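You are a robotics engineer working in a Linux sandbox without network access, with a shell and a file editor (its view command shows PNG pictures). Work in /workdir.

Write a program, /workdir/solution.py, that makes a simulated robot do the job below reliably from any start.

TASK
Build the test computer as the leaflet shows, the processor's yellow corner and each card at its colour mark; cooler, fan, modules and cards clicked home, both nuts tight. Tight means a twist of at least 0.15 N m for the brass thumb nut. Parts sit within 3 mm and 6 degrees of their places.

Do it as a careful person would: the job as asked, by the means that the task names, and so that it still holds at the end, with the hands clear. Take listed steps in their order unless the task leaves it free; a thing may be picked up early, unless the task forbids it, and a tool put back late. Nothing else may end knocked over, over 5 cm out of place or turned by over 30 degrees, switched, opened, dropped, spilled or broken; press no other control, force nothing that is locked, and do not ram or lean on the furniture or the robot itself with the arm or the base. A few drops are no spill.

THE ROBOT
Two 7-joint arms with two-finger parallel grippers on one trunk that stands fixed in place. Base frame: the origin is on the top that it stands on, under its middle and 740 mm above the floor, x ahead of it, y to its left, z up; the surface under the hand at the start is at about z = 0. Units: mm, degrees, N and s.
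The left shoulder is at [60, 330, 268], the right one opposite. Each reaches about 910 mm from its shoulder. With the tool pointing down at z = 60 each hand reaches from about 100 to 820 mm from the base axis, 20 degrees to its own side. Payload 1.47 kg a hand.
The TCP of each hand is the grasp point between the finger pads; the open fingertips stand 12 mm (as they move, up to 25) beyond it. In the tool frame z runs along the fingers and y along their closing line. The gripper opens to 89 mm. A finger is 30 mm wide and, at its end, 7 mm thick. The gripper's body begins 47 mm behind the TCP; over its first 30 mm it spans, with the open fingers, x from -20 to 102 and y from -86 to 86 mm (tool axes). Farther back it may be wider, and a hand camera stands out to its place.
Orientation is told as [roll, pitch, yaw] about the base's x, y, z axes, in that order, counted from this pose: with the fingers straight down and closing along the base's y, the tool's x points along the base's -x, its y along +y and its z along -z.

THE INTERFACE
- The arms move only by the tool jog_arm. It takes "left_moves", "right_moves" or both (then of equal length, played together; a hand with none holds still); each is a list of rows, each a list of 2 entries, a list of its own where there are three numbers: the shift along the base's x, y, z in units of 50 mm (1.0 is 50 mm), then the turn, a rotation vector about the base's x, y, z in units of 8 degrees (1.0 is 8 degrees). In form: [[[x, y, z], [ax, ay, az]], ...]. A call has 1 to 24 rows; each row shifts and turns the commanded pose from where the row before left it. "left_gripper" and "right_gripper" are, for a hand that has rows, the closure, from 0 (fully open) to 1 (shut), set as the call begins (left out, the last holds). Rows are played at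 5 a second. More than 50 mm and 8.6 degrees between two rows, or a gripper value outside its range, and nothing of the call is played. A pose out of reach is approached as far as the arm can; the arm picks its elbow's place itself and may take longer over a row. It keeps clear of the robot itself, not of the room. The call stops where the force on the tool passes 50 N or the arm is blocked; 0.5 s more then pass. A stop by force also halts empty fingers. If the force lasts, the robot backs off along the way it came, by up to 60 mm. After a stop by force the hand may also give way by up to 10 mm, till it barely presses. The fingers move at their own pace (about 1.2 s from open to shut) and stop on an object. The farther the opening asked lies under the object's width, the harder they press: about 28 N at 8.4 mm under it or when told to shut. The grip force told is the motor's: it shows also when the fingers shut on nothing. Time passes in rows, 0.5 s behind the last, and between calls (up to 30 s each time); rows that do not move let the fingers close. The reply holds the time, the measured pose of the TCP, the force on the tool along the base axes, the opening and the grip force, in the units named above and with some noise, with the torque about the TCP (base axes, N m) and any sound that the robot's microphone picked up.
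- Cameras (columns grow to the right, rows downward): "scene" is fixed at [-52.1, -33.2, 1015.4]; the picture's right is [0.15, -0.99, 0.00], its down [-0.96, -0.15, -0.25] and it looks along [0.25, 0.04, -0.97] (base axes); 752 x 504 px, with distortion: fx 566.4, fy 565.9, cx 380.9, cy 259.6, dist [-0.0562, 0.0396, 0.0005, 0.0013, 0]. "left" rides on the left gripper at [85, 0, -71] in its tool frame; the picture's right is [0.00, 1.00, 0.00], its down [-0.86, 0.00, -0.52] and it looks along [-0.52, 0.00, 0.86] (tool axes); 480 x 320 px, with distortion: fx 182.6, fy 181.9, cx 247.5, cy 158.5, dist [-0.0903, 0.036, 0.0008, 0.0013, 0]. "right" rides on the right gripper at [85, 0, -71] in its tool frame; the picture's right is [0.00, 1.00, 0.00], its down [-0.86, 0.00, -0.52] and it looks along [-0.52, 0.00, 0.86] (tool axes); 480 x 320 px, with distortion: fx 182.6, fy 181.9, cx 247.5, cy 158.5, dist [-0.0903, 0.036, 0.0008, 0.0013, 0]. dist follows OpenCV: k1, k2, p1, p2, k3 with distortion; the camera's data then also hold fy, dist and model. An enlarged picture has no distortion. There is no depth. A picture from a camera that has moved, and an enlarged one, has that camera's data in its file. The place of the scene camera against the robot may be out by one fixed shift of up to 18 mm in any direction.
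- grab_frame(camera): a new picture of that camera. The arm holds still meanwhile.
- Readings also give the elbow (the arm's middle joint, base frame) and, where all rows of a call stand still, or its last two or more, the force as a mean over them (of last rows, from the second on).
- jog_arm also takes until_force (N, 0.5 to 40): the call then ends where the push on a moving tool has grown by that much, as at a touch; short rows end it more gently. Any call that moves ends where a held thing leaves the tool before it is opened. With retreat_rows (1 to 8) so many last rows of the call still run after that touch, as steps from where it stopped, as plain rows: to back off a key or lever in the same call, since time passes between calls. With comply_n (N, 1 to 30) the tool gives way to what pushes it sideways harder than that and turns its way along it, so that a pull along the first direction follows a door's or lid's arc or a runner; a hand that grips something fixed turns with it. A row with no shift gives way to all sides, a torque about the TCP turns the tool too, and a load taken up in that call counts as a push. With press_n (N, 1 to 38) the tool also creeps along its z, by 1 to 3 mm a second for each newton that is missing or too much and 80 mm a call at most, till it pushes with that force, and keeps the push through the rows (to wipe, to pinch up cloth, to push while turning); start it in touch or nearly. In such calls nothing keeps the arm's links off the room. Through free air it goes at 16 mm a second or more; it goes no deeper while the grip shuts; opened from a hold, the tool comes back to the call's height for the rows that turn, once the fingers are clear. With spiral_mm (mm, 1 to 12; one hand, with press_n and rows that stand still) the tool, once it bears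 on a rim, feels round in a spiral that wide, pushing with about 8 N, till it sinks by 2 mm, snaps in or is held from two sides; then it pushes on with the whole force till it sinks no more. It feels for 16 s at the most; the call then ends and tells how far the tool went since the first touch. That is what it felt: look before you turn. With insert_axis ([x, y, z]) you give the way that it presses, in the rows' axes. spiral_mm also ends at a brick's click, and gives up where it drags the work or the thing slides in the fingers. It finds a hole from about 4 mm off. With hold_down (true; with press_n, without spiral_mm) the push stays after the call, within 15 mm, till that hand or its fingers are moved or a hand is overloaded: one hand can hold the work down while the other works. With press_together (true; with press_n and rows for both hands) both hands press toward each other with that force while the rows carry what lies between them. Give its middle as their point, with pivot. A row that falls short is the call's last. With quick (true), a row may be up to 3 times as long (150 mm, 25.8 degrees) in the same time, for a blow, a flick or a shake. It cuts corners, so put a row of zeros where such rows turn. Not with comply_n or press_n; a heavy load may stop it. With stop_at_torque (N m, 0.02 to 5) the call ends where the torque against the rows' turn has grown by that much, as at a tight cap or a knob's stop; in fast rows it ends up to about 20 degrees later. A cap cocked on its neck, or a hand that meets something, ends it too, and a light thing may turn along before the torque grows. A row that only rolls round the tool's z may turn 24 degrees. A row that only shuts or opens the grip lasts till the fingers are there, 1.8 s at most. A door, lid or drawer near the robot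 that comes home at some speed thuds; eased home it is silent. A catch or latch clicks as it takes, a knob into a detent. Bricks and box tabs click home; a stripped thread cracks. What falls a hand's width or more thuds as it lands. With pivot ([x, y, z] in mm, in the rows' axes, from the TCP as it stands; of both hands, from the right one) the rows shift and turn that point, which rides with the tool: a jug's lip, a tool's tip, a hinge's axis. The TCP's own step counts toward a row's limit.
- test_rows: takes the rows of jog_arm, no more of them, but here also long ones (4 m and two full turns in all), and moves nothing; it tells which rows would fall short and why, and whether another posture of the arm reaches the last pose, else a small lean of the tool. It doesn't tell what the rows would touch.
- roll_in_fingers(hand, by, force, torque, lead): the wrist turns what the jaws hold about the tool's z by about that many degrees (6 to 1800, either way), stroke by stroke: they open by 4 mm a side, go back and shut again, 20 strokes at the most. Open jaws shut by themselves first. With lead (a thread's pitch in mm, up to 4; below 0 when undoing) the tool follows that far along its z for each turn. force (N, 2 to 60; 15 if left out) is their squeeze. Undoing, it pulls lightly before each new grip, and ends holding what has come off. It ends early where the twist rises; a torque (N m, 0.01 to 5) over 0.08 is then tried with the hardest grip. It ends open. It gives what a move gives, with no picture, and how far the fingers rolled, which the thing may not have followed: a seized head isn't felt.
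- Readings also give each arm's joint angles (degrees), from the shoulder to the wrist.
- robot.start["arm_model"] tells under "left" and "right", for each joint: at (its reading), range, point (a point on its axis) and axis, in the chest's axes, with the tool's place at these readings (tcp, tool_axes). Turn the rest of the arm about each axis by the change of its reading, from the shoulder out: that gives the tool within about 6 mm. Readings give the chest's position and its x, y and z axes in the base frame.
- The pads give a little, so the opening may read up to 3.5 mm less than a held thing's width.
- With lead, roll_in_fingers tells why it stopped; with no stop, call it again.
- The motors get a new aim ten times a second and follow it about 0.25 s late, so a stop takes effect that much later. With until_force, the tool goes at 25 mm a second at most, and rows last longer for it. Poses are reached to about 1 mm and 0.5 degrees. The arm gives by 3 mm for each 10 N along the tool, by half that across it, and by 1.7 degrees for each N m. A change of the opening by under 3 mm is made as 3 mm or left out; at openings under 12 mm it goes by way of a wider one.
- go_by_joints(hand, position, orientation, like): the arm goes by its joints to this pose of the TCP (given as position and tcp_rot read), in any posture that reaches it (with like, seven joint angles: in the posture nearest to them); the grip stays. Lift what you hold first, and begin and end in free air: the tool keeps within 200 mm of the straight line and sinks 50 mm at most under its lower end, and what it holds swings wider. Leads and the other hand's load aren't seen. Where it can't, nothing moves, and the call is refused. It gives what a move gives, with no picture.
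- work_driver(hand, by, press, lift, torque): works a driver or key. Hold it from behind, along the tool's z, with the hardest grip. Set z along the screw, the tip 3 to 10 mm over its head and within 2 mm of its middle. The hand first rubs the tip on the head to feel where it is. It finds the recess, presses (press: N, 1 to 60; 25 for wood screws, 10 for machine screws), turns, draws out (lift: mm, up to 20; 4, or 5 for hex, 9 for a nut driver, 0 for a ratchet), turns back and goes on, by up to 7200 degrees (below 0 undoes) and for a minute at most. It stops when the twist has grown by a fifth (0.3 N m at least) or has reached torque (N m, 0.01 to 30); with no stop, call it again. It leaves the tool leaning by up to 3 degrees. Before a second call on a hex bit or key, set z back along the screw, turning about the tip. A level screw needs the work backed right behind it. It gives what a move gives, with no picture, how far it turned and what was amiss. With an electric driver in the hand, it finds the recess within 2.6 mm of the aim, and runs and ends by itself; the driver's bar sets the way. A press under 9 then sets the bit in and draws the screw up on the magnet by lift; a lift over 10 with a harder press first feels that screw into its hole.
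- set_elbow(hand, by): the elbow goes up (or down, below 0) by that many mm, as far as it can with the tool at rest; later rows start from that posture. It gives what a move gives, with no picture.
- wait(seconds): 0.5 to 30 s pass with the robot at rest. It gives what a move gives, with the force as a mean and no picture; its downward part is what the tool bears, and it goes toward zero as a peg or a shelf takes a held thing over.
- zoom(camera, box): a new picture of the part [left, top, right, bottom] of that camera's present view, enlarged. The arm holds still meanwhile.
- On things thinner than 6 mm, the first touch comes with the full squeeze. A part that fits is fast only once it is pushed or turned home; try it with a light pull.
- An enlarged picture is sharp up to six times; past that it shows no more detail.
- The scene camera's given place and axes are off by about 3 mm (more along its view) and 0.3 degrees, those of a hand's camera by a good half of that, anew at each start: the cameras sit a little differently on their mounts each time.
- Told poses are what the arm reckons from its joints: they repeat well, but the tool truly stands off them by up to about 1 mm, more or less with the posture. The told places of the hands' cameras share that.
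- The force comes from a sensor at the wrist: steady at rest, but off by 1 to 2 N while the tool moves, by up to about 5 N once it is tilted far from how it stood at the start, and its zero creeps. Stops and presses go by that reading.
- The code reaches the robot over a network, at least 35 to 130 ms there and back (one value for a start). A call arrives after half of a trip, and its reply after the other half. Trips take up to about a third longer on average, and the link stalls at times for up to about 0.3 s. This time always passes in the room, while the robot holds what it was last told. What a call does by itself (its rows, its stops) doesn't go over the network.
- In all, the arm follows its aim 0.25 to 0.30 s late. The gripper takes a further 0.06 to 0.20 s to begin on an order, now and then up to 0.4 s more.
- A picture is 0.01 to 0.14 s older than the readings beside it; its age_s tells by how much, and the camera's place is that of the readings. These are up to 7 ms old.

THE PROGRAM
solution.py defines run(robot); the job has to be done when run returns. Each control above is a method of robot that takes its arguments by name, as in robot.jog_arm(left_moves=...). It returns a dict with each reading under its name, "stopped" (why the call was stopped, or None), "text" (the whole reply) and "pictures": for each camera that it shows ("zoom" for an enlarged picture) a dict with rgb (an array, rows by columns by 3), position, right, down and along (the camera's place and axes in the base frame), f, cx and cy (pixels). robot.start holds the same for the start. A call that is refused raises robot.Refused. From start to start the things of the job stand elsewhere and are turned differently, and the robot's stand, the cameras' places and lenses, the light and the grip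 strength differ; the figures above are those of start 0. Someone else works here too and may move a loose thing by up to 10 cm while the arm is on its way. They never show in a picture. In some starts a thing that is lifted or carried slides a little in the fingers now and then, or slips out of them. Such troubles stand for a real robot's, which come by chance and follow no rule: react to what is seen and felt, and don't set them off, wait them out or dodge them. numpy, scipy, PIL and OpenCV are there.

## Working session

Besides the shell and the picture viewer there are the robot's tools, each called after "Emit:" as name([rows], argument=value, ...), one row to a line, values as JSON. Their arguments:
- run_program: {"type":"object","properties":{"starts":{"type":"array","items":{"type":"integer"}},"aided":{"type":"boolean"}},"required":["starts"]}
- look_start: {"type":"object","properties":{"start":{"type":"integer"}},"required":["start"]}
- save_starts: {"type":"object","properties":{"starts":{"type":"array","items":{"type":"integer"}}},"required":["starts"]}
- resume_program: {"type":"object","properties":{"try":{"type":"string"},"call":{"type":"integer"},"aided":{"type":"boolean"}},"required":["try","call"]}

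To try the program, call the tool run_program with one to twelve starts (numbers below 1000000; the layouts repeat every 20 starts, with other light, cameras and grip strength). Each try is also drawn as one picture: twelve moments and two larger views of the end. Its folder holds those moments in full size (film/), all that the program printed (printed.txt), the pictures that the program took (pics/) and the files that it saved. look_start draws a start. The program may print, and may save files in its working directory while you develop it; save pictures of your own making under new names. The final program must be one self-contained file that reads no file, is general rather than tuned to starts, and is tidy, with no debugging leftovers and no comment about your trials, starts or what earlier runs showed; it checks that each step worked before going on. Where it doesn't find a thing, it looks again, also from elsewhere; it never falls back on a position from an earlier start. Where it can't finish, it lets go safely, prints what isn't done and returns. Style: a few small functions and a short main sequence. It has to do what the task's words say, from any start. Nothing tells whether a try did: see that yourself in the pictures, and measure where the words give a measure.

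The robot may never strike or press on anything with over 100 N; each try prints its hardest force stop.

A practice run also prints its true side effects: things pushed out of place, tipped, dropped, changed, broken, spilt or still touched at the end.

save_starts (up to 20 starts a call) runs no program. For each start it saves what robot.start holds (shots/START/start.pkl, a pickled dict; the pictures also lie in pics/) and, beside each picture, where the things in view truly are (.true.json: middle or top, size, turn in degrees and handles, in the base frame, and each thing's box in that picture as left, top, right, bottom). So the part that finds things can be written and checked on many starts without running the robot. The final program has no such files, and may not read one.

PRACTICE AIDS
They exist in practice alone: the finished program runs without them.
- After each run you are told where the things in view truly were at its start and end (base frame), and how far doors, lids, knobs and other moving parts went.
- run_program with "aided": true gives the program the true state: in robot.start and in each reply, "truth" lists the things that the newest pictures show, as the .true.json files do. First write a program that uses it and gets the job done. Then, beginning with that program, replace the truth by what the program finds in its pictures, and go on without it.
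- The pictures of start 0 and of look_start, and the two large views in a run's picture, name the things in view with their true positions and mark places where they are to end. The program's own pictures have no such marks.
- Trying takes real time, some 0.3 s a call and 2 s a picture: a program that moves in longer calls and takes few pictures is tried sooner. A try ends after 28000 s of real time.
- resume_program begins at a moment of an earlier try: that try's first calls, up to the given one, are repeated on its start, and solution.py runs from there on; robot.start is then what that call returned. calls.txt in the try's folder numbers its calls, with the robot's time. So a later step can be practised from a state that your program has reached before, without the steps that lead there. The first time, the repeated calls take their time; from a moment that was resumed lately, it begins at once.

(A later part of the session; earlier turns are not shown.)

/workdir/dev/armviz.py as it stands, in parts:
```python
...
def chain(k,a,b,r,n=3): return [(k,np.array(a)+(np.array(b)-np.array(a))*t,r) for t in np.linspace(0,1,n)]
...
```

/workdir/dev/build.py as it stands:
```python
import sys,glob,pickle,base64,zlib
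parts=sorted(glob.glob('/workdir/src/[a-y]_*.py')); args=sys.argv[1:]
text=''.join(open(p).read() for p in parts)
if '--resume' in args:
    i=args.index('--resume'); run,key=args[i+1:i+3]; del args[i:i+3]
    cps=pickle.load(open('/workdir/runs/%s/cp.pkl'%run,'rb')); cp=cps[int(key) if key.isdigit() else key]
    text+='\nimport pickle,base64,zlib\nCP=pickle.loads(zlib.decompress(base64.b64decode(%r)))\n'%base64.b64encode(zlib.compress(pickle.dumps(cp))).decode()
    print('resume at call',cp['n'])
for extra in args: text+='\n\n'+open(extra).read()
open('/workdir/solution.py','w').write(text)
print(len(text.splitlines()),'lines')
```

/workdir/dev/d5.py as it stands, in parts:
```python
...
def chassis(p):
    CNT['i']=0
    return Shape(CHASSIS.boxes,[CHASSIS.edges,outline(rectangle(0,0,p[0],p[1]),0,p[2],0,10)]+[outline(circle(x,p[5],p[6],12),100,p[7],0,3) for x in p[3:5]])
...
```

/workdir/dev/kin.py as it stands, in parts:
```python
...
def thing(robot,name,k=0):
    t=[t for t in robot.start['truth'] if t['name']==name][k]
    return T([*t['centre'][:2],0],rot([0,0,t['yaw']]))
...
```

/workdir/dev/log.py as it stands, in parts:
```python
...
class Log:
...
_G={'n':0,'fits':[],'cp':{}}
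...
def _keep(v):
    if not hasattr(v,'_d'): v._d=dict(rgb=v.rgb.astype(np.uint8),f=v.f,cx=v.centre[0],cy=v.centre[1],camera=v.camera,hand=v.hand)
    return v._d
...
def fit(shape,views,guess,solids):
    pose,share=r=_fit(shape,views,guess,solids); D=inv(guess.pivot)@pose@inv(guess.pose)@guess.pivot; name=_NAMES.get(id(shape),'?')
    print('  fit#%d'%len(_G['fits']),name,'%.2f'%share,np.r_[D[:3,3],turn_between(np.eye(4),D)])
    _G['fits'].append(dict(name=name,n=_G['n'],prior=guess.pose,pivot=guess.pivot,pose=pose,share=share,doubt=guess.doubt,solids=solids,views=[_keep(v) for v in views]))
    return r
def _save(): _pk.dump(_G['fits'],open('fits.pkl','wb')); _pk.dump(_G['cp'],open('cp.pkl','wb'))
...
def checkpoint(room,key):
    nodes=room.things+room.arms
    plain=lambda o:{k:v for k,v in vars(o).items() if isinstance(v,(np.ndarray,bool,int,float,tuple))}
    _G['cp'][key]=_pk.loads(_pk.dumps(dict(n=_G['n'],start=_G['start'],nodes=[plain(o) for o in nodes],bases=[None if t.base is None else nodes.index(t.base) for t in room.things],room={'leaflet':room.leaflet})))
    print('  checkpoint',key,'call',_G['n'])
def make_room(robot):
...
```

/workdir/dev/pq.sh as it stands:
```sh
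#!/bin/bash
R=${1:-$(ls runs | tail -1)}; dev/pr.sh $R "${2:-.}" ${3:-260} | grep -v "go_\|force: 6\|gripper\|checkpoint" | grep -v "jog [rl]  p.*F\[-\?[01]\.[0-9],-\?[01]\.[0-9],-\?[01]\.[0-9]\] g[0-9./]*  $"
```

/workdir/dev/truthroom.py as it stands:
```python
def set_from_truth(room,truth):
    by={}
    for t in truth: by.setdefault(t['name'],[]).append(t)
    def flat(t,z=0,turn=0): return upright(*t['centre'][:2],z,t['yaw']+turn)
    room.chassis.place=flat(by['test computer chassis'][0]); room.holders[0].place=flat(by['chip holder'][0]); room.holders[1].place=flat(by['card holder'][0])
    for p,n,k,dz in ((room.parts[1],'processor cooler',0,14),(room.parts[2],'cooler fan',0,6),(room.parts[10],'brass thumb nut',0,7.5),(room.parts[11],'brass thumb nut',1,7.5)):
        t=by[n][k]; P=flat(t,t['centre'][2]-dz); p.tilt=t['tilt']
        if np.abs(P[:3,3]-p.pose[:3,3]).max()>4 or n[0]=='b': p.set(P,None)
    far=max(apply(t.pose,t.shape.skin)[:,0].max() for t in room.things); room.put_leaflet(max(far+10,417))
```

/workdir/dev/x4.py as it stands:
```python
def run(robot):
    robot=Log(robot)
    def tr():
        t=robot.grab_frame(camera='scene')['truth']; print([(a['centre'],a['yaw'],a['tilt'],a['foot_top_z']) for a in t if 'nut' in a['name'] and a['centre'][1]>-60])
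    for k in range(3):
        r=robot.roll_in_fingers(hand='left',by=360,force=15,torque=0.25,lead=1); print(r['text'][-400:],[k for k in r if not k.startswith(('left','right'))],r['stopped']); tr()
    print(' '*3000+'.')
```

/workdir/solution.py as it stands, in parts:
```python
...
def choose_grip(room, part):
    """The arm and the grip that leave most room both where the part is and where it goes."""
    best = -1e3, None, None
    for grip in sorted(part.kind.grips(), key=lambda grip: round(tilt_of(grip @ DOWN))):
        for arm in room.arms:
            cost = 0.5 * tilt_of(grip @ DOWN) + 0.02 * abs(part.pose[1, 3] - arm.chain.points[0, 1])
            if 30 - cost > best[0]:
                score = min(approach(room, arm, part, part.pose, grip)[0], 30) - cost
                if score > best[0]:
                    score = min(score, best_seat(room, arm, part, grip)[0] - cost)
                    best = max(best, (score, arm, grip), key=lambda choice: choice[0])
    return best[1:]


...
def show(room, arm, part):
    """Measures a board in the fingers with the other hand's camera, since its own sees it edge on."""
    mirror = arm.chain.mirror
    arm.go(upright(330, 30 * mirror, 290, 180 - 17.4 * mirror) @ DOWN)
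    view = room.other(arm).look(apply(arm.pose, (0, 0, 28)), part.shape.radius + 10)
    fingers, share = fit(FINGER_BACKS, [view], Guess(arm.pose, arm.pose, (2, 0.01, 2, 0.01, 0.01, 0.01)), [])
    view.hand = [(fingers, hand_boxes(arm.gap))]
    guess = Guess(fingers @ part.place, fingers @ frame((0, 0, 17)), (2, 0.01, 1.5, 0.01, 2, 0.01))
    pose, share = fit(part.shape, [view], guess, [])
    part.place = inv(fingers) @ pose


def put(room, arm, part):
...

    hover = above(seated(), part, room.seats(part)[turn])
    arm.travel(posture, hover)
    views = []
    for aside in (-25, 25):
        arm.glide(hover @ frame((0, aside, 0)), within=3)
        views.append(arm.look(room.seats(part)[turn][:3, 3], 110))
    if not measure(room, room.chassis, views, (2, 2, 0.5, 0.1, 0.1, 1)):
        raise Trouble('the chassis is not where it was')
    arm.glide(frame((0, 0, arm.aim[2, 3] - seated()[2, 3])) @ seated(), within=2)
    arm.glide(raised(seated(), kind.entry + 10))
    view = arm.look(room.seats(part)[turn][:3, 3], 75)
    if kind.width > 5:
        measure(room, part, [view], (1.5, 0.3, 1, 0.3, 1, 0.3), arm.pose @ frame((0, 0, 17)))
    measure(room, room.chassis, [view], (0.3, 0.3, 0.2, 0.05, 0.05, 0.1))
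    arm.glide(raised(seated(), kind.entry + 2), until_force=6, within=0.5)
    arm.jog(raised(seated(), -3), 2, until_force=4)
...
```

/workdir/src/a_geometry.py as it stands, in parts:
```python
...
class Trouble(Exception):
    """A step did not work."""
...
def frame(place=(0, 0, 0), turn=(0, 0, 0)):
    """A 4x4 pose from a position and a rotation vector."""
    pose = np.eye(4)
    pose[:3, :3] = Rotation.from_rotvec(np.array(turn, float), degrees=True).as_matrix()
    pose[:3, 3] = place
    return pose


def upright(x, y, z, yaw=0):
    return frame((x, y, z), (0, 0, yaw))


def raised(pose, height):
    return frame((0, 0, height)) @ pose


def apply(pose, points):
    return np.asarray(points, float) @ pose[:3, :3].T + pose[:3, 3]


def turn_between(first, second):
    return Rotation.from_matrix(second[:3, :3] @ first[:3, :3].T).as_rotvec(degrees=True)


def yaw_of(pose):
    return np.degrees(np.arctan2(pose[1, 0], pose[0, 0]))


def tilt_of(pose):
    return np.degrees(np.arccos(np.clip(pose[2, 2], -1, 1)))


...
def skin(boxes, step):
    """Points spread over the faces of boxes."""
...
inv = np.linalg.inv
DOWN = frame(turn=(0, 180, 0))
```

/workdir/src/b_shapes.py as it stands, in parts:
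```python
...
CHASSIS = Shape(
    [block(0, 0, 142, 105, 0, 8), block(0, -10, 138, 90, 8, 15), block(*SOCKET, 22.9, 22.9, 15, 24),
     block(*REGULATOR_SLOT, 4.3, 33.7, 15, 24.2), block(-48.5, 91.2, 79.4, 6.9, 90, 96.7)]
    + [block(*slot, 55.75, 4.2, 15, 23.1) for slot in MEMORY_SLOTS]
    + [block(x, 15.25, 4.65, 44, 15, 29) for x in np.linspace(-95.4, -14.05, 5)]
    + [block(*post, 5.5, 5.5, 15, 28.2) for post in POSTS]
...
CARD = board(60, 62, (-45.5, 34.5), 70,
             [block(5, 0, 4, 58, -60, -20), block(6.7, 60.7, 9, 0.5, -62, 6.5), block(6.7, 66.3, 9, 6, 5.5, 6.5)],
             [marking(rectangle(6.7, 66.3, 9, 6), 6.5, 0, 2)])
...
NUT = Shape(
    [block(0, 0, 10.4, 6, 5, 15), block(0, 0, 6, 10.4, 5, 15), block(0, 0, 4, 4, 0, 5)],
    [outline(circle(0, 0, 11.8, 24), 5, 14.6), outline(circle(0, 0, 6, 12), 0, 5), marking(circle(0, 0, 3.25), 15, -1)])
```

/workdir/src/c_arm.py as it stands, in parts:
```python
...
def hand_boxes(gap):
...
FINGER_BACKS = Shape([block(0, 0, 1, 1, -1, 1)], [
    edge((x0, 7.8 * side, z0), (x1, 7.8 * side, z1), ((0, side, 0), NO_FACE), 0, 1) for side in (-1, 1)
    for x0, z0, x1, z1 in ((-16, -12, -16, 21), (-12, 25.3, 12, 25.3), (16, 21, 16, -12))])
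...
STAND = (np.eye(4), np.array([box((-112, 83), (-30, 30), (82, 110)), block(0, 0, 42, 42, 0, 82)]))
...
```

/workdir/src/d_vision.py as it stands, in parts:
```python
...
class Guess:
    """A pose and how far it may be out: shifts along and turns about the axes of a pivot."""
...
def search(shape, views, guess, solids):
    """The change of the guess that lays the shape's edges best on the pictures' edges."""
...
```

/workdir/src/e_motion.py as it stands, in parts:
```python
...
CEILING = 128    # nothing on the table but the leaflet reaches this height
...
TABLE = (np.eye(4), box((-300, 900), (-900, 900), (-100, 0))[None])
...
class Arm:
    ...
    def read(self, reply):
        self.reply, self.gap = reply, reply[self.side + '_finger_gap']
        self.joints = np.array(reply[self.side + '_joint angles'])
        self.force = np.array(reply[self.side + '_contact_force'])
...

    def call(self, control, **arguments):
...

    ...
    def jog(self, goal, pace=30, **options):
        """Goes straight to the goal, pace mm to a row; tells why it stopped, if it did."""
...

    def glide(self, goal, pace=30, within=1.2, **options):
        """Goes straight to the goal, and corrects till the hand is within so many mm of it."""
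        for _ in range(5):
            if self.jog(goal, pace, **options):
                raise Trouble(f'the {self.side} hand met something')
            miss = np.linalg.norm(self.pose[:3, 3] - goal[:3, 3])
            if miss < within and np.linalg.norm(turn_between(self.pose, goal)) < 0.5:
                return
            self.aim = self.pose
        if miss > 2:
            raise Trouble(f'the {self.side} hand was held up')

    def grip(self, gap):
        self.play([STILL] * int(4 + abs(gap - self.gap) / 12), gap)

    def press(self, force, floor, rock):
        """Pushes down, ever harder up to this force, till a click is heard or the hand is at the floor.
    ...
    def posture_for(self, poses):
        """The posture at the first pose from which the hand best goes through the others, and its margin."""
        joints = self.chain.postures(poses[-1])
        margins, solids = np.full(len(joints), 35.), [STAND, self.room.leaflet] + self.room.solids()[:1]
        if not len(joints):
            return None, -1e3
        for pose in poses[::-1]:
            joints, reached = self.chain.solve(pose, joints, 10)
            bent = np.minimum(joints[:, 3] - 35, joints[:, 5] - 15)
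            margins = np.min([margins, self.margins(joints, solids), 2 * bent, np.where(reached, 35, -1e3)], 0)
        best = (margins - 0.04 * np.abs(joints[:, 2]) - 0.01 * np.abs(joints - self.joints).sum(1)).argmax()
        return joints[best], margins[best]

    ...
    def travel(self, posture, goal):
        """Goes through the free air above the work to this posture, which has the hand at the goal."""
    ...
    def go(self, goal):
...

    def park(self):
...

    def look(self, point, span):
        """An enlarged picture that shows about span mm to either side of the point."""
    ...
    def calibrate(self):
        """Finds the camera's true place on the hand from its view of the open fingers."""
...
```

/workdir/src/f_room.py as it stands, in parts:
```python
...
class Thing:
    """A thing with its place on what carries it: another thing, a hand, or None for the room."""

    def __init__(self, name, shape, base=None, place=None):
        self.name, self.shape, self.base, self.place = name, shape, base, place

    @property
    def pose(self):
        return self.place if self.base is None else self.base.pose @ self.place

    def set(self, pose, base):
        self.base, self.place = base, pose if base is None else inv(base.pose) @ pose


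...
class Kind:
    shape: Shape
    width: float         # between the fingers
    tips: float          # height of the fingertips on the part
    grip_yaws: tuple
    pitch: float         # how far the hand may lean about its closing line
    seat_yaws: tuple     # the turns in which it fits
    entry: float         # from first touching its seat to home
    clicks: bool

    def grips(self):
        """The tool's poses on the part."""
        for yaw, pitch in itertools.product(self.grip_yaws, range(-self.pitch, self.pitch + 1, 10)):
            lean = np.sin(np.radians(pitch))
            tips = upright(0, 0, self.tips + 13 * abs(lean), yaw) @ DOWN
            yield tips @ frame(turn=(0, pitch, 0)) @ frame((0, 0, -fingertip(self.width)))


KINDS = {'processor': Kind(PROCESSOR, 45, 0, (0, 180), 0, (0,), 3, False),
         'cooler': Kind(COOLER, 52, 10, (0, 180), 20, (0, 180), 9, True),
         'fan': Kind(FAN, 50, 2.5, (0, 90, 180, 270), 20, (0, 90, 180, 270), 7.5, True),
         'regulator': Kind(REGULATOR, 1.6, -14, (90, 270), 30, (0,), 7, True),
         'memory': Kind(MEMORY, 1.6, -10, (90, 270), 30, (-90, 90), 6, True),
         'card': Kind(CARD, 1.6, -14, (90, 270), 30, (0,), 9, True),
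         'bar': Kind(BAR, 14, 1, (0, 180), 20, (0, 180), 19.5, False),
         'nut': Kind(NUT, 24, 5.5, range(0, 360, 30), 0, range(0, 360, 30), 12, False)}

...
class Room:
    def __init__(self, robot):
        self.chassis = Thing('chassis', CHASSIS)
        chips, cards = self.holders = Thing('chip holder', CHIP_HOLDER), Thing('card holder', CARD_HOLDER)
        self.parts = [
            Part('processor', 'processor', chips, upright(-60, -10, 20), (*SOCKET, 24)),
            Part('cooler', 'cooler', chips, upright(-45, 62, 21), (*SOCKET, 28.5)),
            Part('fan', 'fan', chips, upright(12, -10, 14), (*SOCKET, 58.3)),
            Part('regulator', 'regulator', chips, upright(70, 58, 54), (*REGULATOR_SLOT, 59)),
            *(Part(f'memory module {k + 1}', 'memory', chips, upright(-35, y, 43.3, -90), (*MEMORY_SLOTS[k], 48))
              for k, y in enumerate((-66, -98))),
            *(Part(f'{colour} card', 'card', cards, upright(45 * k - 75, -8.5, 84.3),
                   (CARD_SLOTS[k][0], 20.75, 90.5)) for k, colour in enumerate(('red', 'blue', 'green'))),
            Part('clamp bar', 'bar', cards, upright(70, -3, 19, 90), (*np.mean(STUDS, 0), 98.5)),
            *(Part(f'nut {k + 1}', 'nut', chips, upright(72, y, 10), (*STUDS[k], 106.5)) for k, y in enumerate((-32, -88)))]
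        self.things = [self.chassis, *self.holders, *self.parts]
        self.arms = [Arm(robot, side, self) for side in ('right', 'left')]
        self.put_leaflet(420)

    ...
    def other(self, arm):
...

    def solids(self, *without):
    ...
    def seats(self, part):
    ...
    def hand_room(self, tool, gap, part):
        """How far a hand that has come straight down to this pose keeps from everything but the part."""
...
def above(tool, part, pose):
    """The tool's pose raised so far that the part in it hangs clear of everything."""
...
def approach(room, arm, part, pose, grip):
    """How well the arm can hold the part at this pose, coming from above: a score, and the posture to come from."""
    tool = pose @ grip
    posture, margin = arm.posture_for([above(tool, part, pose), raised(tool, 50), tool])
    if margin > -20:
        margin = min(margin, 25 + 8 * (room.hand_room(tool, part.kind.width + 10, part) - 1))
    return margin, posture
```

```bash
cd /workdir
cat > src/h_skills.py <<'E'


# ---------------------------------------------------------------- taking and fitting the parts

def choose_grip(room, part):
    """The arm and the grip that leave most room both where the part is and where it goes."""
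    best = 0, None, None
    for grip in sorted(part.kind.grips(), key=lambda grip: round(tilt_of(grip @ DOWN))):
        for arm in room.arms:
            most = 65 - 0.5 * tilt_of(grip @ DOWN) - 0.02 * abs(part.pose[1, 3] - arm.chain.points[0, 1])
            if most > best[0]:
                margin = approach(room, arm, part, part.pose, grip)[0]
                if margin > -5 and most + min(margin - 25, 0) > best[0]:
                    margin = min(margin, best_seat(room, arm, part, grip)[0])
                    if margin > -5 and most + min(margin - 25, 0) > best[0]:
                        best = most + min(margin - 25, 0), arm, grip
    if not best[1]:
        raise Trouble('no hand can take it to its place')
    return best[1:]


def best_seat(room, arm, part, grip):
    return max(((*approach(room, arm, part, seat, grip), k) for k, seat in enumerate(room.seats(part))),
               key=lambda choice: choice[0])


def close_on(arm, part, grip):
    """Takes the part from just above it and lifts it clear."""
    arm.glide(part.pose @ grip, within=0.7, until_force=6)
    arm.grip(0)
    if not holds(arm, part):
        arm.grip(part.kind.opening)
        raise Trouble('the fingers missed it')
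    offset = (inv(arm.pose) @ part.pose @ grip)[:3, 3] * (1, 0, 1)
    part.base, part.place = arm, frame(offset) @ inv(grip)
    arm.glide(raised(arm.aim, 15), 5, 2)
    arm.glide(above(arm.aim, part, part.pose), within=3)


def holds(arm, part):
    return max(part.kind.width - 3.5, 0.7) < arm.gap < part.kind.width + 3


def pick(room, part):
    arm, grip = choose_grip(room, part)
    room.other(arm).park()
    shape = part.shape
    arm.travel(approach(room, arm, part, part.pose, grip)[1], above(part.pose @ grip, part, part.pose))
    arm.grip(part.kind.opening)
    views = [arm.look(part.middle, shape.radius + 40)]
    if part.base:
        measure(room, part.base, views, (2.5, 2.5, 0.3, 0.1, 0.1, 1))
    if not measure_waiting(room, part, views, 2.5):
        raise Trouble('it is not where it was')
    over = upright(0, 0, shape.skin[:, 2].max() - part.kind.tips + 15) @ grip
    arm.glide(part.pose @ over, until_force=8)
    views.append(arm.look(part.middle, shape.radius + 5))
    if not measure_waiting(room, part, views[not part.kind.is_board:], 1):
        raise Trouble('it is not where it was')
    arm.glide(part.pose @ over)
    close_on(arm, part, grip)


def show(room, arm, part):
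    """Measures a board in the fingers with the other hand's camera, since its own sees it edge on."""
    mirror = arm.chain.mirror
    arm.go(upright(330, 30 * mirror, 290, 180 - 17.4 * mirror) @ DOWN)
    view = room.other(arm).look(apply(arm.pose, (0, 0, 28)), part.shape.radius + 15)
    fingers, sure = fit(FINGER_BACKS, [view], Guess(arm.pose, arm.pose, (1.5, 0.01, 1.5, 0.01, 0.01, 0.01)), [])
    view.hand = [(fingers, hand_boxes(arm.gap))]
    for doubt in (2, 6):
        guess = Guess(fingers @ part.place, fingers @ frame((0, 0, 17)), (doubt, 0.01, doubt, 0.3, 1.5 * doubt, 0.01))
        pose, share = fit(part.shape, [view], guess, [])
        if share > SURE and sure > SURE:
            part.place = inv(fingers) @ pose
            return
    raise Trouble('it is not seen in the fingers')


def line_up(room, arm, part):
    """Brings the part over its seat, measuring both on the way; gives the tool's pose with the part seated."""
    kind = part.kind
    if kind.is_board:
        show(room, arm, part)
    margin, posture, turn = best_seat(room, arm, part, inv(part.place))
    if margin < -10:
        raise Trouble('its place cannot be reached')

    def seated():
        return room.seats(part)[turn] @ inv(part.place)

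    def measure_held(views, doubt):
        doubts = np.array((1, 0.2, 0.7, 0.2, 1, 0.2)) * doubt
        return kind.is_board or measure(room, part, views, doubts, arm.pose @ frame((0, 0, 17)))

    hover, views = above(seated(), part, room.seats(part)[turn]), []
    arm.travel(posture, hover)
    for aside in (-25, 25):
        arm.glide(hover @ frame((0, aside, 0)), within=3)
        views.append(arm.look(room.seats(part)[turn][:3, 3], 110))
    if not measure(room, room.chassis, views, (2.5, 2.5, 0.5, 0.1, 0.1, 1)):
        raise Trouble('the chassis is not where it was')
    if not measure_held([arm.look(part.middle, part.shape.radius + 10)], 2):
        raise Trouble('it is not seen in the fingers')
    arm.glide(above(seated(), part, room.seats(part)[turn]), within=2)
    arm.glide(raised(seated(), kind.entry + 10), until_force=8)
    views = [arm.look(room.seats(part)[turn][:3, 3], 75)]
    measure_held(views, 0.7)
    measure(room, room.chassis, views, (0.3, 0.3, 0.2, 0.05, 0.05, 0.1))
    arm.glide(raised(seated(), kind.entry + 2), within=0.5, until_force=6)
    return seated()


def tighten(arm, seated):
    """Runs the nut down its stud and tightens it."""
    for _ in range(3):
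        stopped = arm.call('roll_in_fingers', hand=arm.side, by=1300, force=15, torque=TIGHT, lead=1)
        arm.aim = arm.pose
        if stopped:
            return 'torque' in stopped and abs(arm.pose[2, 3] - seated[2, 3]) < 2
    return False


def put(room, part):
    arm, kind = part.base, part.kind
    seated = line_up(room, arm, part)
    arm.jog(raised(seated, -4), 2, until_force=4)
    height = arm.pose[2, 3] - seated[2, 3]
    note('touch', height)
    if kind.clicks:
        home = arm.press(30, seated[2, 3] - 4, 6 * kind.is_board)
        note('press', home, (inv(seated) @ arm.pose)[:3, 3], turn_between(seated, arm.pose))
    else:
        home = height < kind.touch
    if not home:
        raise Trouble('it did not go in')
    part.set(seated @ part.place, room.chassis)
    home = tighten(arm, seated) if part.shape is NUT else True
    arm.grip(kind.width + 8)
    arm.rise()
    if not kind.clicks:
        views = [arm.look(part.middle, part.shape.radius + 40)]
        seat = part.pose
        home &= measure(room, part, views, (1.5, 1.5, 0.5, 1, 1, 1))
        note('check', (inv(seat) @ part.pose)[:3, 3], turn_between(seat, part.pose))
    if not home:
        raise Trouble('it does not sit right')


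def install(room, part):
    for attempt in range(ATTEMPTS):
        try:
            if attempt:
                look_again(room, part)
            if part.base not in room.arms:
                pick(room, part)
            put(room, part)
            part.done = True
            return
        except (Trouble, room.robot.Refused) as trouble:
            print(f'{part.name}: {trouble}')
    raise Trouble(f'gave up on the {part.name}')
E
cat > src/g_finding.py <<'E'


# ---------------------------------------------------------------- finding the things

SURE = 0.4       # the share of a thing's edges that must show where it is taken to be
TIGHT, ATTEMPTS = 0.25, 3


def measure(room, thing, views, doubt, pivot=None):
    """Corrects the thing's pose from the views; tells whether it was there."""
    pivot = thing.pose @ frame(thing.shape.middle) if pivot is None else pivot
    pose, share = fit(thing.shape, views, Guess(thing.pose, pivot, doubt), room.solids(thing))
    if share > SURE:
        thing.set(pose, thing.base)
    return share > SURE


def measure_waiting(room, part, views, doubt):
    """Measures a part that waits to be picked. A board leans in its slot; its pose is the one it has when upright."""
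    if not part.kind.is_board:
        return measure(room, part, views, (doubt, doubt, 0.3, 0.3, 0.3, doubt))
    foot = upright(0, 0, part.shape.skin[:, 2].min() + 3)
    found = measure(room, part, views, (doubt / 3, doubt / 2, 0.3, 0.2, 3, doubt / 3), part.pose @ foot)
    leaning = part.pose @ foot
    part.set(upright(*leaning[:3, 3], yaw_of(leaning)) @ inv(foot), part.base)
    return found
E
python3 - <<'E'
p='src/f_room.py'; s=open(p).read()
s=s.replace('''    def set(self, pose, base):''','''    @property
    def middle(self):
        return apply(self.pose, self.shape.middle)

    def set(self, pose, base):''')
s=s.replace('''    clicks: bool

''','''    touch: float = None  # for one that does not click: how far above home it may come to rest

    def __post_init__(self):
        self.clicks, self.is_board = self.touch is None, self.width < 2
        self.opening = self.width + (17 if self.shape is CARD else 10)

''')
s=s.replace("(0,), 3, False)","(0,), 3, 4)").replace(", 9, True)",", 9)").replace("7.5, True)","7.5)").replace(", 7, True)",", 7)").replace(", 6, True)",", 6)").replace("19.5, False)","19.5, 2)").replace("12, False)","12, 8)")
s=s.replace("        self.chassis = Thing('chassis', CHASSIS)","        self.robot, self.chassis = robot, Thing('chassis', CHASSIS)")
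s=s.replace("room.hand_room(tool, part.kind.width + 10, part)","room.hand_room(tool, part.kind.width + 10, part)")
open(p,'w').write(s)
p='src/e_motion.py'; s=open(p).read()
s=s.replace('''    def grip(self, gap):''','''    def rise(self):
        """Goes straight up, gently at first, till the fingers and what they hold are clear of everything."""
        load = self.load()
        lowest = min(apply(self.aim, skin(hand_boxes(self.gap), 60))[:, 2].min(),
                     apply(load.pose, load.shape.skin)[:, 2].min() if load else np.inf)
        if lowest < CEILING + 10:
            top = raised(self.aim, CEILING + 15 - lowest)
            self.jog(raised(self.aim, min(20, CEILING + 15 - lowest)), 8)
            self.glide(top, within=3)

    def grip(self, gap):''')
s=s.replace("        if miss > 2:\n","        if miss > within + 1.5:\n")
s=s.replace("[STAND, self.room.leaflet] + self.room.solids()[:1]","[TABLE, STAND, self.room.leaflet] + self.room.solids()[:1]")
open(p,'w').write(s)
p='dev/log.py'; s=open(p).read()
s+='''
def note(*a): print('  *',*[np.round(x,2) if isinstance(x,float) else x for x in a])
'''
open(p,'w').write(s)
E
cat > dev/x2.py <<'E'
def truth_now(room):
    return room.robot.grab_frame(camera='scene')['truth']
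def look_again(room,part):
    for arm in room.arms:
        if arm.load() and not holds(arm,part): note('LOST'); part.set(part.pose,None); room.lost=True
        arm.rise()
    t=truth_now(room); note('truth',[(a['name'][:14],a['centre'],a['yaw'],a['tilt']) for a in t if np.linalg.norm(np.array(a['centre'])-part.middle)<150])
    if getattr(room,'lost',0): raise RuntimeError('lost')
def dataset(room):
    S=[]
    for arm in room.arms:
        m=arm.chain.mirror
        S.append((arm.side,'wide',_keep(arm.look((300,-230*m,0),290))))
        S.append((arm.side,'chassis',_keep(arm.look(room.chassis.middle*(1,1,.3),190))))
        S.append((arm.side,'holder',_keep(arm.look(room.holders[m<0].middle,190))))
    _pk.dump(dict(views=S,truth=room.robot.start['truth'],start=_G['start']),open('survey.pkl','wb'))
def run(robot):
    robot=Log(robot)
    try:
        room,resumed=make_room(robot)
        if not resumed:
            for arm in room.arms: note(arm.calibrate(), arm.mount[:3,3]-arm.told_mount[:3,3])
            set_from_truth(room,robot.start['truth'])
            for arm in room.arms: arm.park()
            dataset(room)
        for k,part in enumerate(room.parts[:10]):
            if part.done: continue
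            print('==',part.name); checkpoint(room,k)
            try: install(room,part)
            except Trouble as e:
                print(e)
                if part.base in room.arms: break
            note('truth',[(t['centre'],t['yaw'],t['tilt'],t['foot_top_z']) for t in robot.truth if np.linalg.norm(np.array(t['centre'])-part.middle)<15])
    except Exception: _tb.print_exc()
    _save(); print(' '*3000+'.')
E
cat > dev/sum.py <<'E'
import sys,re,glob
pre=sys.argv[1] if len(sys.argv)>1 else sorted(glob.glob('runs/*'))[-1][5:8]
for d in sorted(glob.glob('runs/%s*'%pre)):
    print('#####',d); out=''; side=''
    for l in open(d+'/printed.txt'):
        l=l.rstrip(); t=l.strip()
        if t in('','.') or t.startswith('checkpoint'): continue
        if l.startswith('=='): out+='\n'+l[3:].replace('memory module','mem')[:7]+':'; side=''; continue
        m=re.match(r'fit#(\d+) (\w+) ([\d.]+) \[(.*)\]',t)
        if m:
            v=[float(x) for x in m[4].split()]; big=max(map(abs,v))
            out+=' %s%d'%(m[2][0]+m[2][-1].lower(),round(100*float(m[3])))+('(#%s %s)'%(m[1],','.join('%.0f'%x for x in v)) if big>4.5 or float(m[3])<.5 else ''); continue
        m=re.match(r'#(\d+) (\d+)s (\w+) (\w) (.*)',t)
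        if m:
            if "'gripper': 1.0" in t: r=re.search(r' r\[(.*?)\]',t)[1].split(','); out+=' [%s p%.0f g%s]'%(m[4],float(r[1]),re.search(r' g([\d.]+)',t)[1])
            ex=re.split(r' g[\d.]+/\d+ (?:\[[^\]]*\])? ?',t)[-1].strip()
            ex=re.sub(r'stopped in row \d+ \(\w+ hand\): the force on the tool changed by as much[^|]*','' if "'force': 4" in t else 'TOUCH',ex).replace('heard: snap','').strip(' |')
            if ex: out+=' <#%s %s>'%(m[1],ex[:170])
            continue
        if t.startswith('* truth') and len(t)<140: continue
        t=re.sub(r'\s+',' ',t); t=re.sub(r'(\d\.\d)\d+',r'\1',t).replace(', ',',')
        if t.startswith('* press'): t=t[:t.index(']')+1]
        out+=' '+(t[2:] if t.startswith('*') else '\n   !! '+t)[:400]
    print(out)
E
python3 dev/build.py dev/log.py dev/truthroom.py dev/x2.py
```

```text
1090 lines
```

Emit:
run_program(starts=[20,21,22,26], aided=true)

```text
start 20: the program ran to its end; ended at 1 s after 4 calls; force stops 0; side effects: none; picture: runs/027_start20/film.png
truly, at the start (base frame, mm): test computer chassis middle [233.0, 53.0, 59.0], turned 180.0 degrees; processor middle [225.0, -195.0, 22.0], turned -90.0 degrees; clamp bar middle [264.0, 233.0, 23.0], turned -8.0 degrees; processor cooler middle [152.0, -102.0, 23.0], turned 177.0 degrees; cooler fan middle [266.0, -109.0, 6.0], turned 81.0 degrees; regulator module middle [293.0, -320.0, 33.0], turned -90.0 degrees; memory module middle [170.0, -220.0, 28.0], turned -90.0 degrees; memory module middle [138.0, -220.0, 28.0], turned -90.0 degrees; video card middle [283.0, 368.0, 52.0], turned -98.0 degrees; sound card middle [277.0, 324.0, 52.0], turned -98.0 degrees; modem card middle [271.0, 279.0, 52.0], turned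 -98.0 degrees; brass thumb nut middle [262.0, -365.0, 10.0], turned 131.0 degrees; computer leaflet middle [520.0, 29.0, 133.0], turned -90.0 degrees; chip holder middle [235.0, -255.0, 14.0], turned -90.0 degrees; card holder middle [276.0, 302.0, 14.0], turned -98.0 degrees
truly, at the end (base frame, mm): test computer chassis middle [233.0, 53.0, 59.0], turned 180.0 degrees; processor middle [225.0, -195.0, 22.0], turned -90.0 degrees; clamp bar middle [264.0, 233.0, 23.0], turned -8.0 degrees; processor cooler middle [152.0, -102.0, 23.0], turned 177.0 degrees; cooler fan middle [266.0, -109.0, 6.0], turned 81.0 degrees; regulator module middle [293.0, -320.0, 33.0], turned -90.0 degrees; memory module middle [170.0, -220.0, 28.0], turned -90.0 degrees; memory module middle [138.0, -220.0, 28.0], turned -90.0 degrees; video card middle [283.0, 368.0, 52.0], turned -98.0 degrees; sound card middle [277.0, 324.0, 52.0], turned -98.0 degrees; modem card middle [271.0, 279.0, 52.0], turned -98.0 degrees; brass thumb nut middle [262.0, -365.0, 10.0], turned 131.0 degrees; computer leaflet middle [520.0, 29.0, 133.0], turned -90.0 degrees; chip holder middle [235.0, -255.0, 14.0], turned -90.0 degrees; card holder middle [276.0, 302.0, 14.0], turned -98.0 degrees
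                                                                                                                                                                                                                                                                                                                                                                                                                                                                                                                                                                                                                                                                                                                                                                                                                                                                                                                                                                                                                                                                                                                                                                                                                                                                                                                                                                                                                                                                                                                                                                                                                                                                                                                                                                                                                                                                                                                                                                                                                                                                                                                                                                                                                                                                                                                                                                                                                                                                                                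                                                                                                  .

start 21: the program ran to its end; ended at 565 s after 331 calls; force stops 0; side effects: none; picture: runs/027_start21/film.png
truly, at the start (base frame, mm): test computer chassis middle [226.0, 115.0, 59.0], turned 2.0 degrees; processor middle [275.0, -145.0, 22.0], turned -90.0 degrees; clamp bar middle [241.0, 287.0, 23.0], turned -11.0 degrees; processor cooler middle [347.0, -160.0, 35.0], turned -90.0 degrees; cooler fan middle [266.0, -64.0, 6.0], turned -158.0 degrees; regulator module middle [343.0, -270.0, 33.0], turned -90.0 degrees; memory module middle [220.0, -170.0, 28.0], turned -90.0 degrees; memory module middle [188.0, -170.0, 28.0], turned -90.0 degrees; video card middle [267.0, 422.0, 52.0], turned -101.0 degrees; sound card middle [259.0, 377.0, 52.0], turned -101.0 degrees; modem card middle [250.0, 333.0, 52.0], turned -101.0 degrees; brass thumb nut middle [302.0, -312.0, 10.0], turned 16.0 degrees; brass thumb nut middle [253.0, -277.0, 18.0], turned 90.0 degrees; chip holder middle [285.0, -205.0, 14.0], turned -90.0 degrees; computer leaflet middle [566.0, 62.0, 133.0], turned -87.0 degrees; card holder middle [257.0, 355.0, 14.0], turned -101.0 degrees
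truly, at the end (base frame, mm): test computer chassis middle [225.0, 117.0, 59.0], turned 2.0 degrees; processor middle [280.0, 144.0, 26.0], turned 2.0 degrees; clamp bar middle [174.0, 205.0, 102.0], turned 2.0 degrees; processor cooler middle [280.0, 144.0, 42.0], turned 2.0 degrees; cooler fan middle [362.0, -50.0, 6.0], turned -158.0 degrees; regulator module middle [342.0, 146.0, 39.0], turned 2.0 degrees; memory module middle [298.0, 57.0, 32.0], turned -178.0 degrees; memory module middle [298.0, 33.0, 32.0], turned -178.0 degrees; video card middle [136.0, 141.0, 59.0], turned 2.0 degrees; sound card middle [176.0, 142.0, 59.0], turned 2.0 degrees; modem card middle [217.0, 144.0, 59.0], turned 2.0 degrees; brass thumb nut middle [302.0, -312.0, 10.0], turned 16.0 degrees; brass thumb nut middle [253.0, -277.0, 18.0], turned 90.0 degrees; card holder middle [257.0, 356.0, 14.0], turned -101.0 degrees; computer leaflet middle [566.0, 62.0, 133.0], turned -87.0 degrees
                                                                                                                                                                                                                                                                                                                                                                                                                                                                                                                                                                                                                                                                                                                                                                                                                                                                                                                                                                                                                                                                                                                                                                                                                                                                                                                                                                                                                                                             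                                                                                                                                                                                                                                                                                                                                                                                                                                                                                                                                                                                                                                                                                                                                                                                                                                                                                                                                                                                                                                                                                                                                     .

start 22: the program ran to its end; ended at 472 s after 281 calls; force stops 0; side effects: none; picture: runs/027_start22/film.png
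truly, at the start (base frame, mm): test computer chassis middle [333.0, 66.0, 59.0], turned -179.0 degrees; processor middle [324.0, -219.0, 22.0], turned -91.0 degrees; clamp bar middle [347.0, 232.0, 23.0], turned -10.0 degrees; processor cooler middle [312.0, -102.0, 23.0], turned -22.0 degrees; cooler fan middle [323.0, -291.0, 20.0], turned -91.0 degrees; regulator module middle [390.0, -345.0, 33.0], turned -91.0 degrees; memory module middle [268.0, -243.0, 28.0], turned -91.0 degrees; memory module middle [236.0, -243.0, 28.0], turned -91.0 degrees; video card middle [371.0, 366.0, 52.0], turned -100.0 degrees; sound card middle [363.0, 322.0, 52.0], turned -100.0 degrees; modem card middle [355.0, 278.0, 52.0], turned -100.0 degrees; brass thumb nut middle [244.0, -350.0, 18.0], turned 89.0 degrees; brass thumb nut middle [300.0, -351.0, 18.0], turned 89.0 degrees; computer leaflet middle [629.0, -109.0, 133.0], turned -88.0 degrees; chip holder middle [333.0, -279.0, 14.0], turned -91.0 degrees; card holder middle [362.0, 300.0, 14.0], turned -100.0 degrees
truly, at the end (base frame, mm): test computer chassis middle [333.0, 66.0, 59.0], turned -179.0 degrees; processor middle [278.0, 40.0, 26.0], turned -179.0 degrees; clamp bar middle [383.0, -24.0, 102.0], turned -179.0 degrees; processor cooler middle [278.0, 40.0, 42.0], turned -179.0 degrees; cooler fan middle [278.0, 40.0, 65.0], turned -179.0 degrees; regulator module middle [216.0, 39.0, 39.0], turned -179.0 degrees; memory module middle [262.0, 127.0, 32.0], turned -179.0 degrees; memory module middle [262.0, 151.0, 32.0], turned -179.0 degrees; video card middle [371.0, 366.0, 52.0], turned -100.0 degrees; sound card middle [363.0, 322.0, 52.0], turned -100.0 degrees; modem card middle [341.0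, 39.0, 59.0], turned -179.0 degrees; brass thumb nut middle [244.0, -350.0, 18.0], turned 89.0 degrees; brass thumb nut middle [300.0, -350.0, 18.0], turned 89.0 degrees; computer leaflet middle [629.0, -109.0, 133.0], turned -88.0 degrees; chip holder middle [333.0, -279.0, 14.0], turned -91.0 degrees; card holder middle [362.0, 300.0, 14.0], turned -100.0 degrees
                                                                                                                                                                                                                                                                                                                                                                                                                                                                                                                                                                                                                                                                                                                                                                                                                                                                                                                                                                                                                                                                                                                                                                                                                                                                                                                                                                                                                                                                                                                                                                                                                                                                                                                                                                                                                                                                                                                                                                                                                                                                                                               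                                                                                                                                                                                                                                                                                                                                                                                                                                                                                   .

start 26: the program ran to its end; ended at 34 s after 29 calls; force stops 0; side effects: none; picture: runs/027_start26/film.png
truly, at the start (base frame, mm): test computer chassis middle [206.0, 74.0, 59.0], turned -89.0 degrees; processor middle [279.0, -158.0, 22.0], turned -92.0 degrees; clamp bar middle [313.0, 276.0, 23.0], turned -3.0 degrees; processor cooler middle [350.0, -176.0, 35.0], turned -92.0 degrees; cooler fan middle [276.0, -230.0, 20.0], turned -92.0 degrees; regulator module middle [342.0, -286.0, 33.0], turned -92.0 degrees; memory module middle [222.0, -181.0, 28.0], turned -92.0 degrees; memory module middle [190.0, -180.0, 28.0], turned -92.0 degrees; video card middle [322.0, 413.0, 52.0], turned -93.0 degrees; sound card middle [319.0, 368.0, 52.0], turned -93.0 degrees; modem card middle [317.0, 323.0, 52.0], turned -93.0 degrees; brass thumb nut middle [196.0, -287.0, 18.0], turned 88.0 degrees; brass thumb nut middle [252.0, -289.0, 18.0], turned 88.0 degrees; computer leaflet middle [572.0, 55.0, 133.0], turned -93.0 degrees; chip holder middle [286.0, -218.0, 14.0], turned -92.0 degrees; card holder middle [321.0, 346.0, 14.0], turned -93.0 degrees
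truly, at the end (base frame, mm): test computer chassis middle [206.0, 74.0, 59.0], turned -89.0 degrees; processor middle [281.0, 19.0, 26.0], turned -89.0 degrees; clamp bar middle [313.0, 276.0, 23.0], turned -3.0 degrees; processor cooler middle [350.0, -176.0, 35.0], turned -92.0 degrees; cooler fan middle [276.0, -230.0, 20.0], turned -92.0 degrees; regulator module middle [342.0, -285.0, 33.0], turned -92.0 degrees; memory module middle [190.0, -180.0, 28.0], turned -92.0 degrees; video card middle [322.0, 413.0, 52.0], turned -93.0 degrees; sound card middle [319.0, 368.0, 52.0], turned -93.0 degrees; modem card middle [317.0, 323.0, 52.0], turned -93.0 degrees; brass thumb nut middle [196.0, -287.0, 18.0], turned 88.0 degrees; brass thumb nut middle [252.0, -289.0, 18.0], turned 88.0 degrees; chip holder middle [286.0, -218.0, 14.0], turned -92.0 degrees; computer leaflet middle [572.0, 55.0, 133.0], turned -93.0 degrees; card holder middle [321.0, 346.0, 14.0], turned -93.0 degrees
                                                                                                                                                                                                                                                                                                                                                                                                                                                                                                                                                                                                                                                                                                                                                                                                                                                                                                                                                                                                                                                                                                                                                                                                                                                                                                                                                                                                                                               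                                                                                                                                                                                                                                                                                                                                                                                                                                                                                                                                                                                                                                                                                                                                                                                                                                                                                                                                                                                                                                                                                                                                                   .
```

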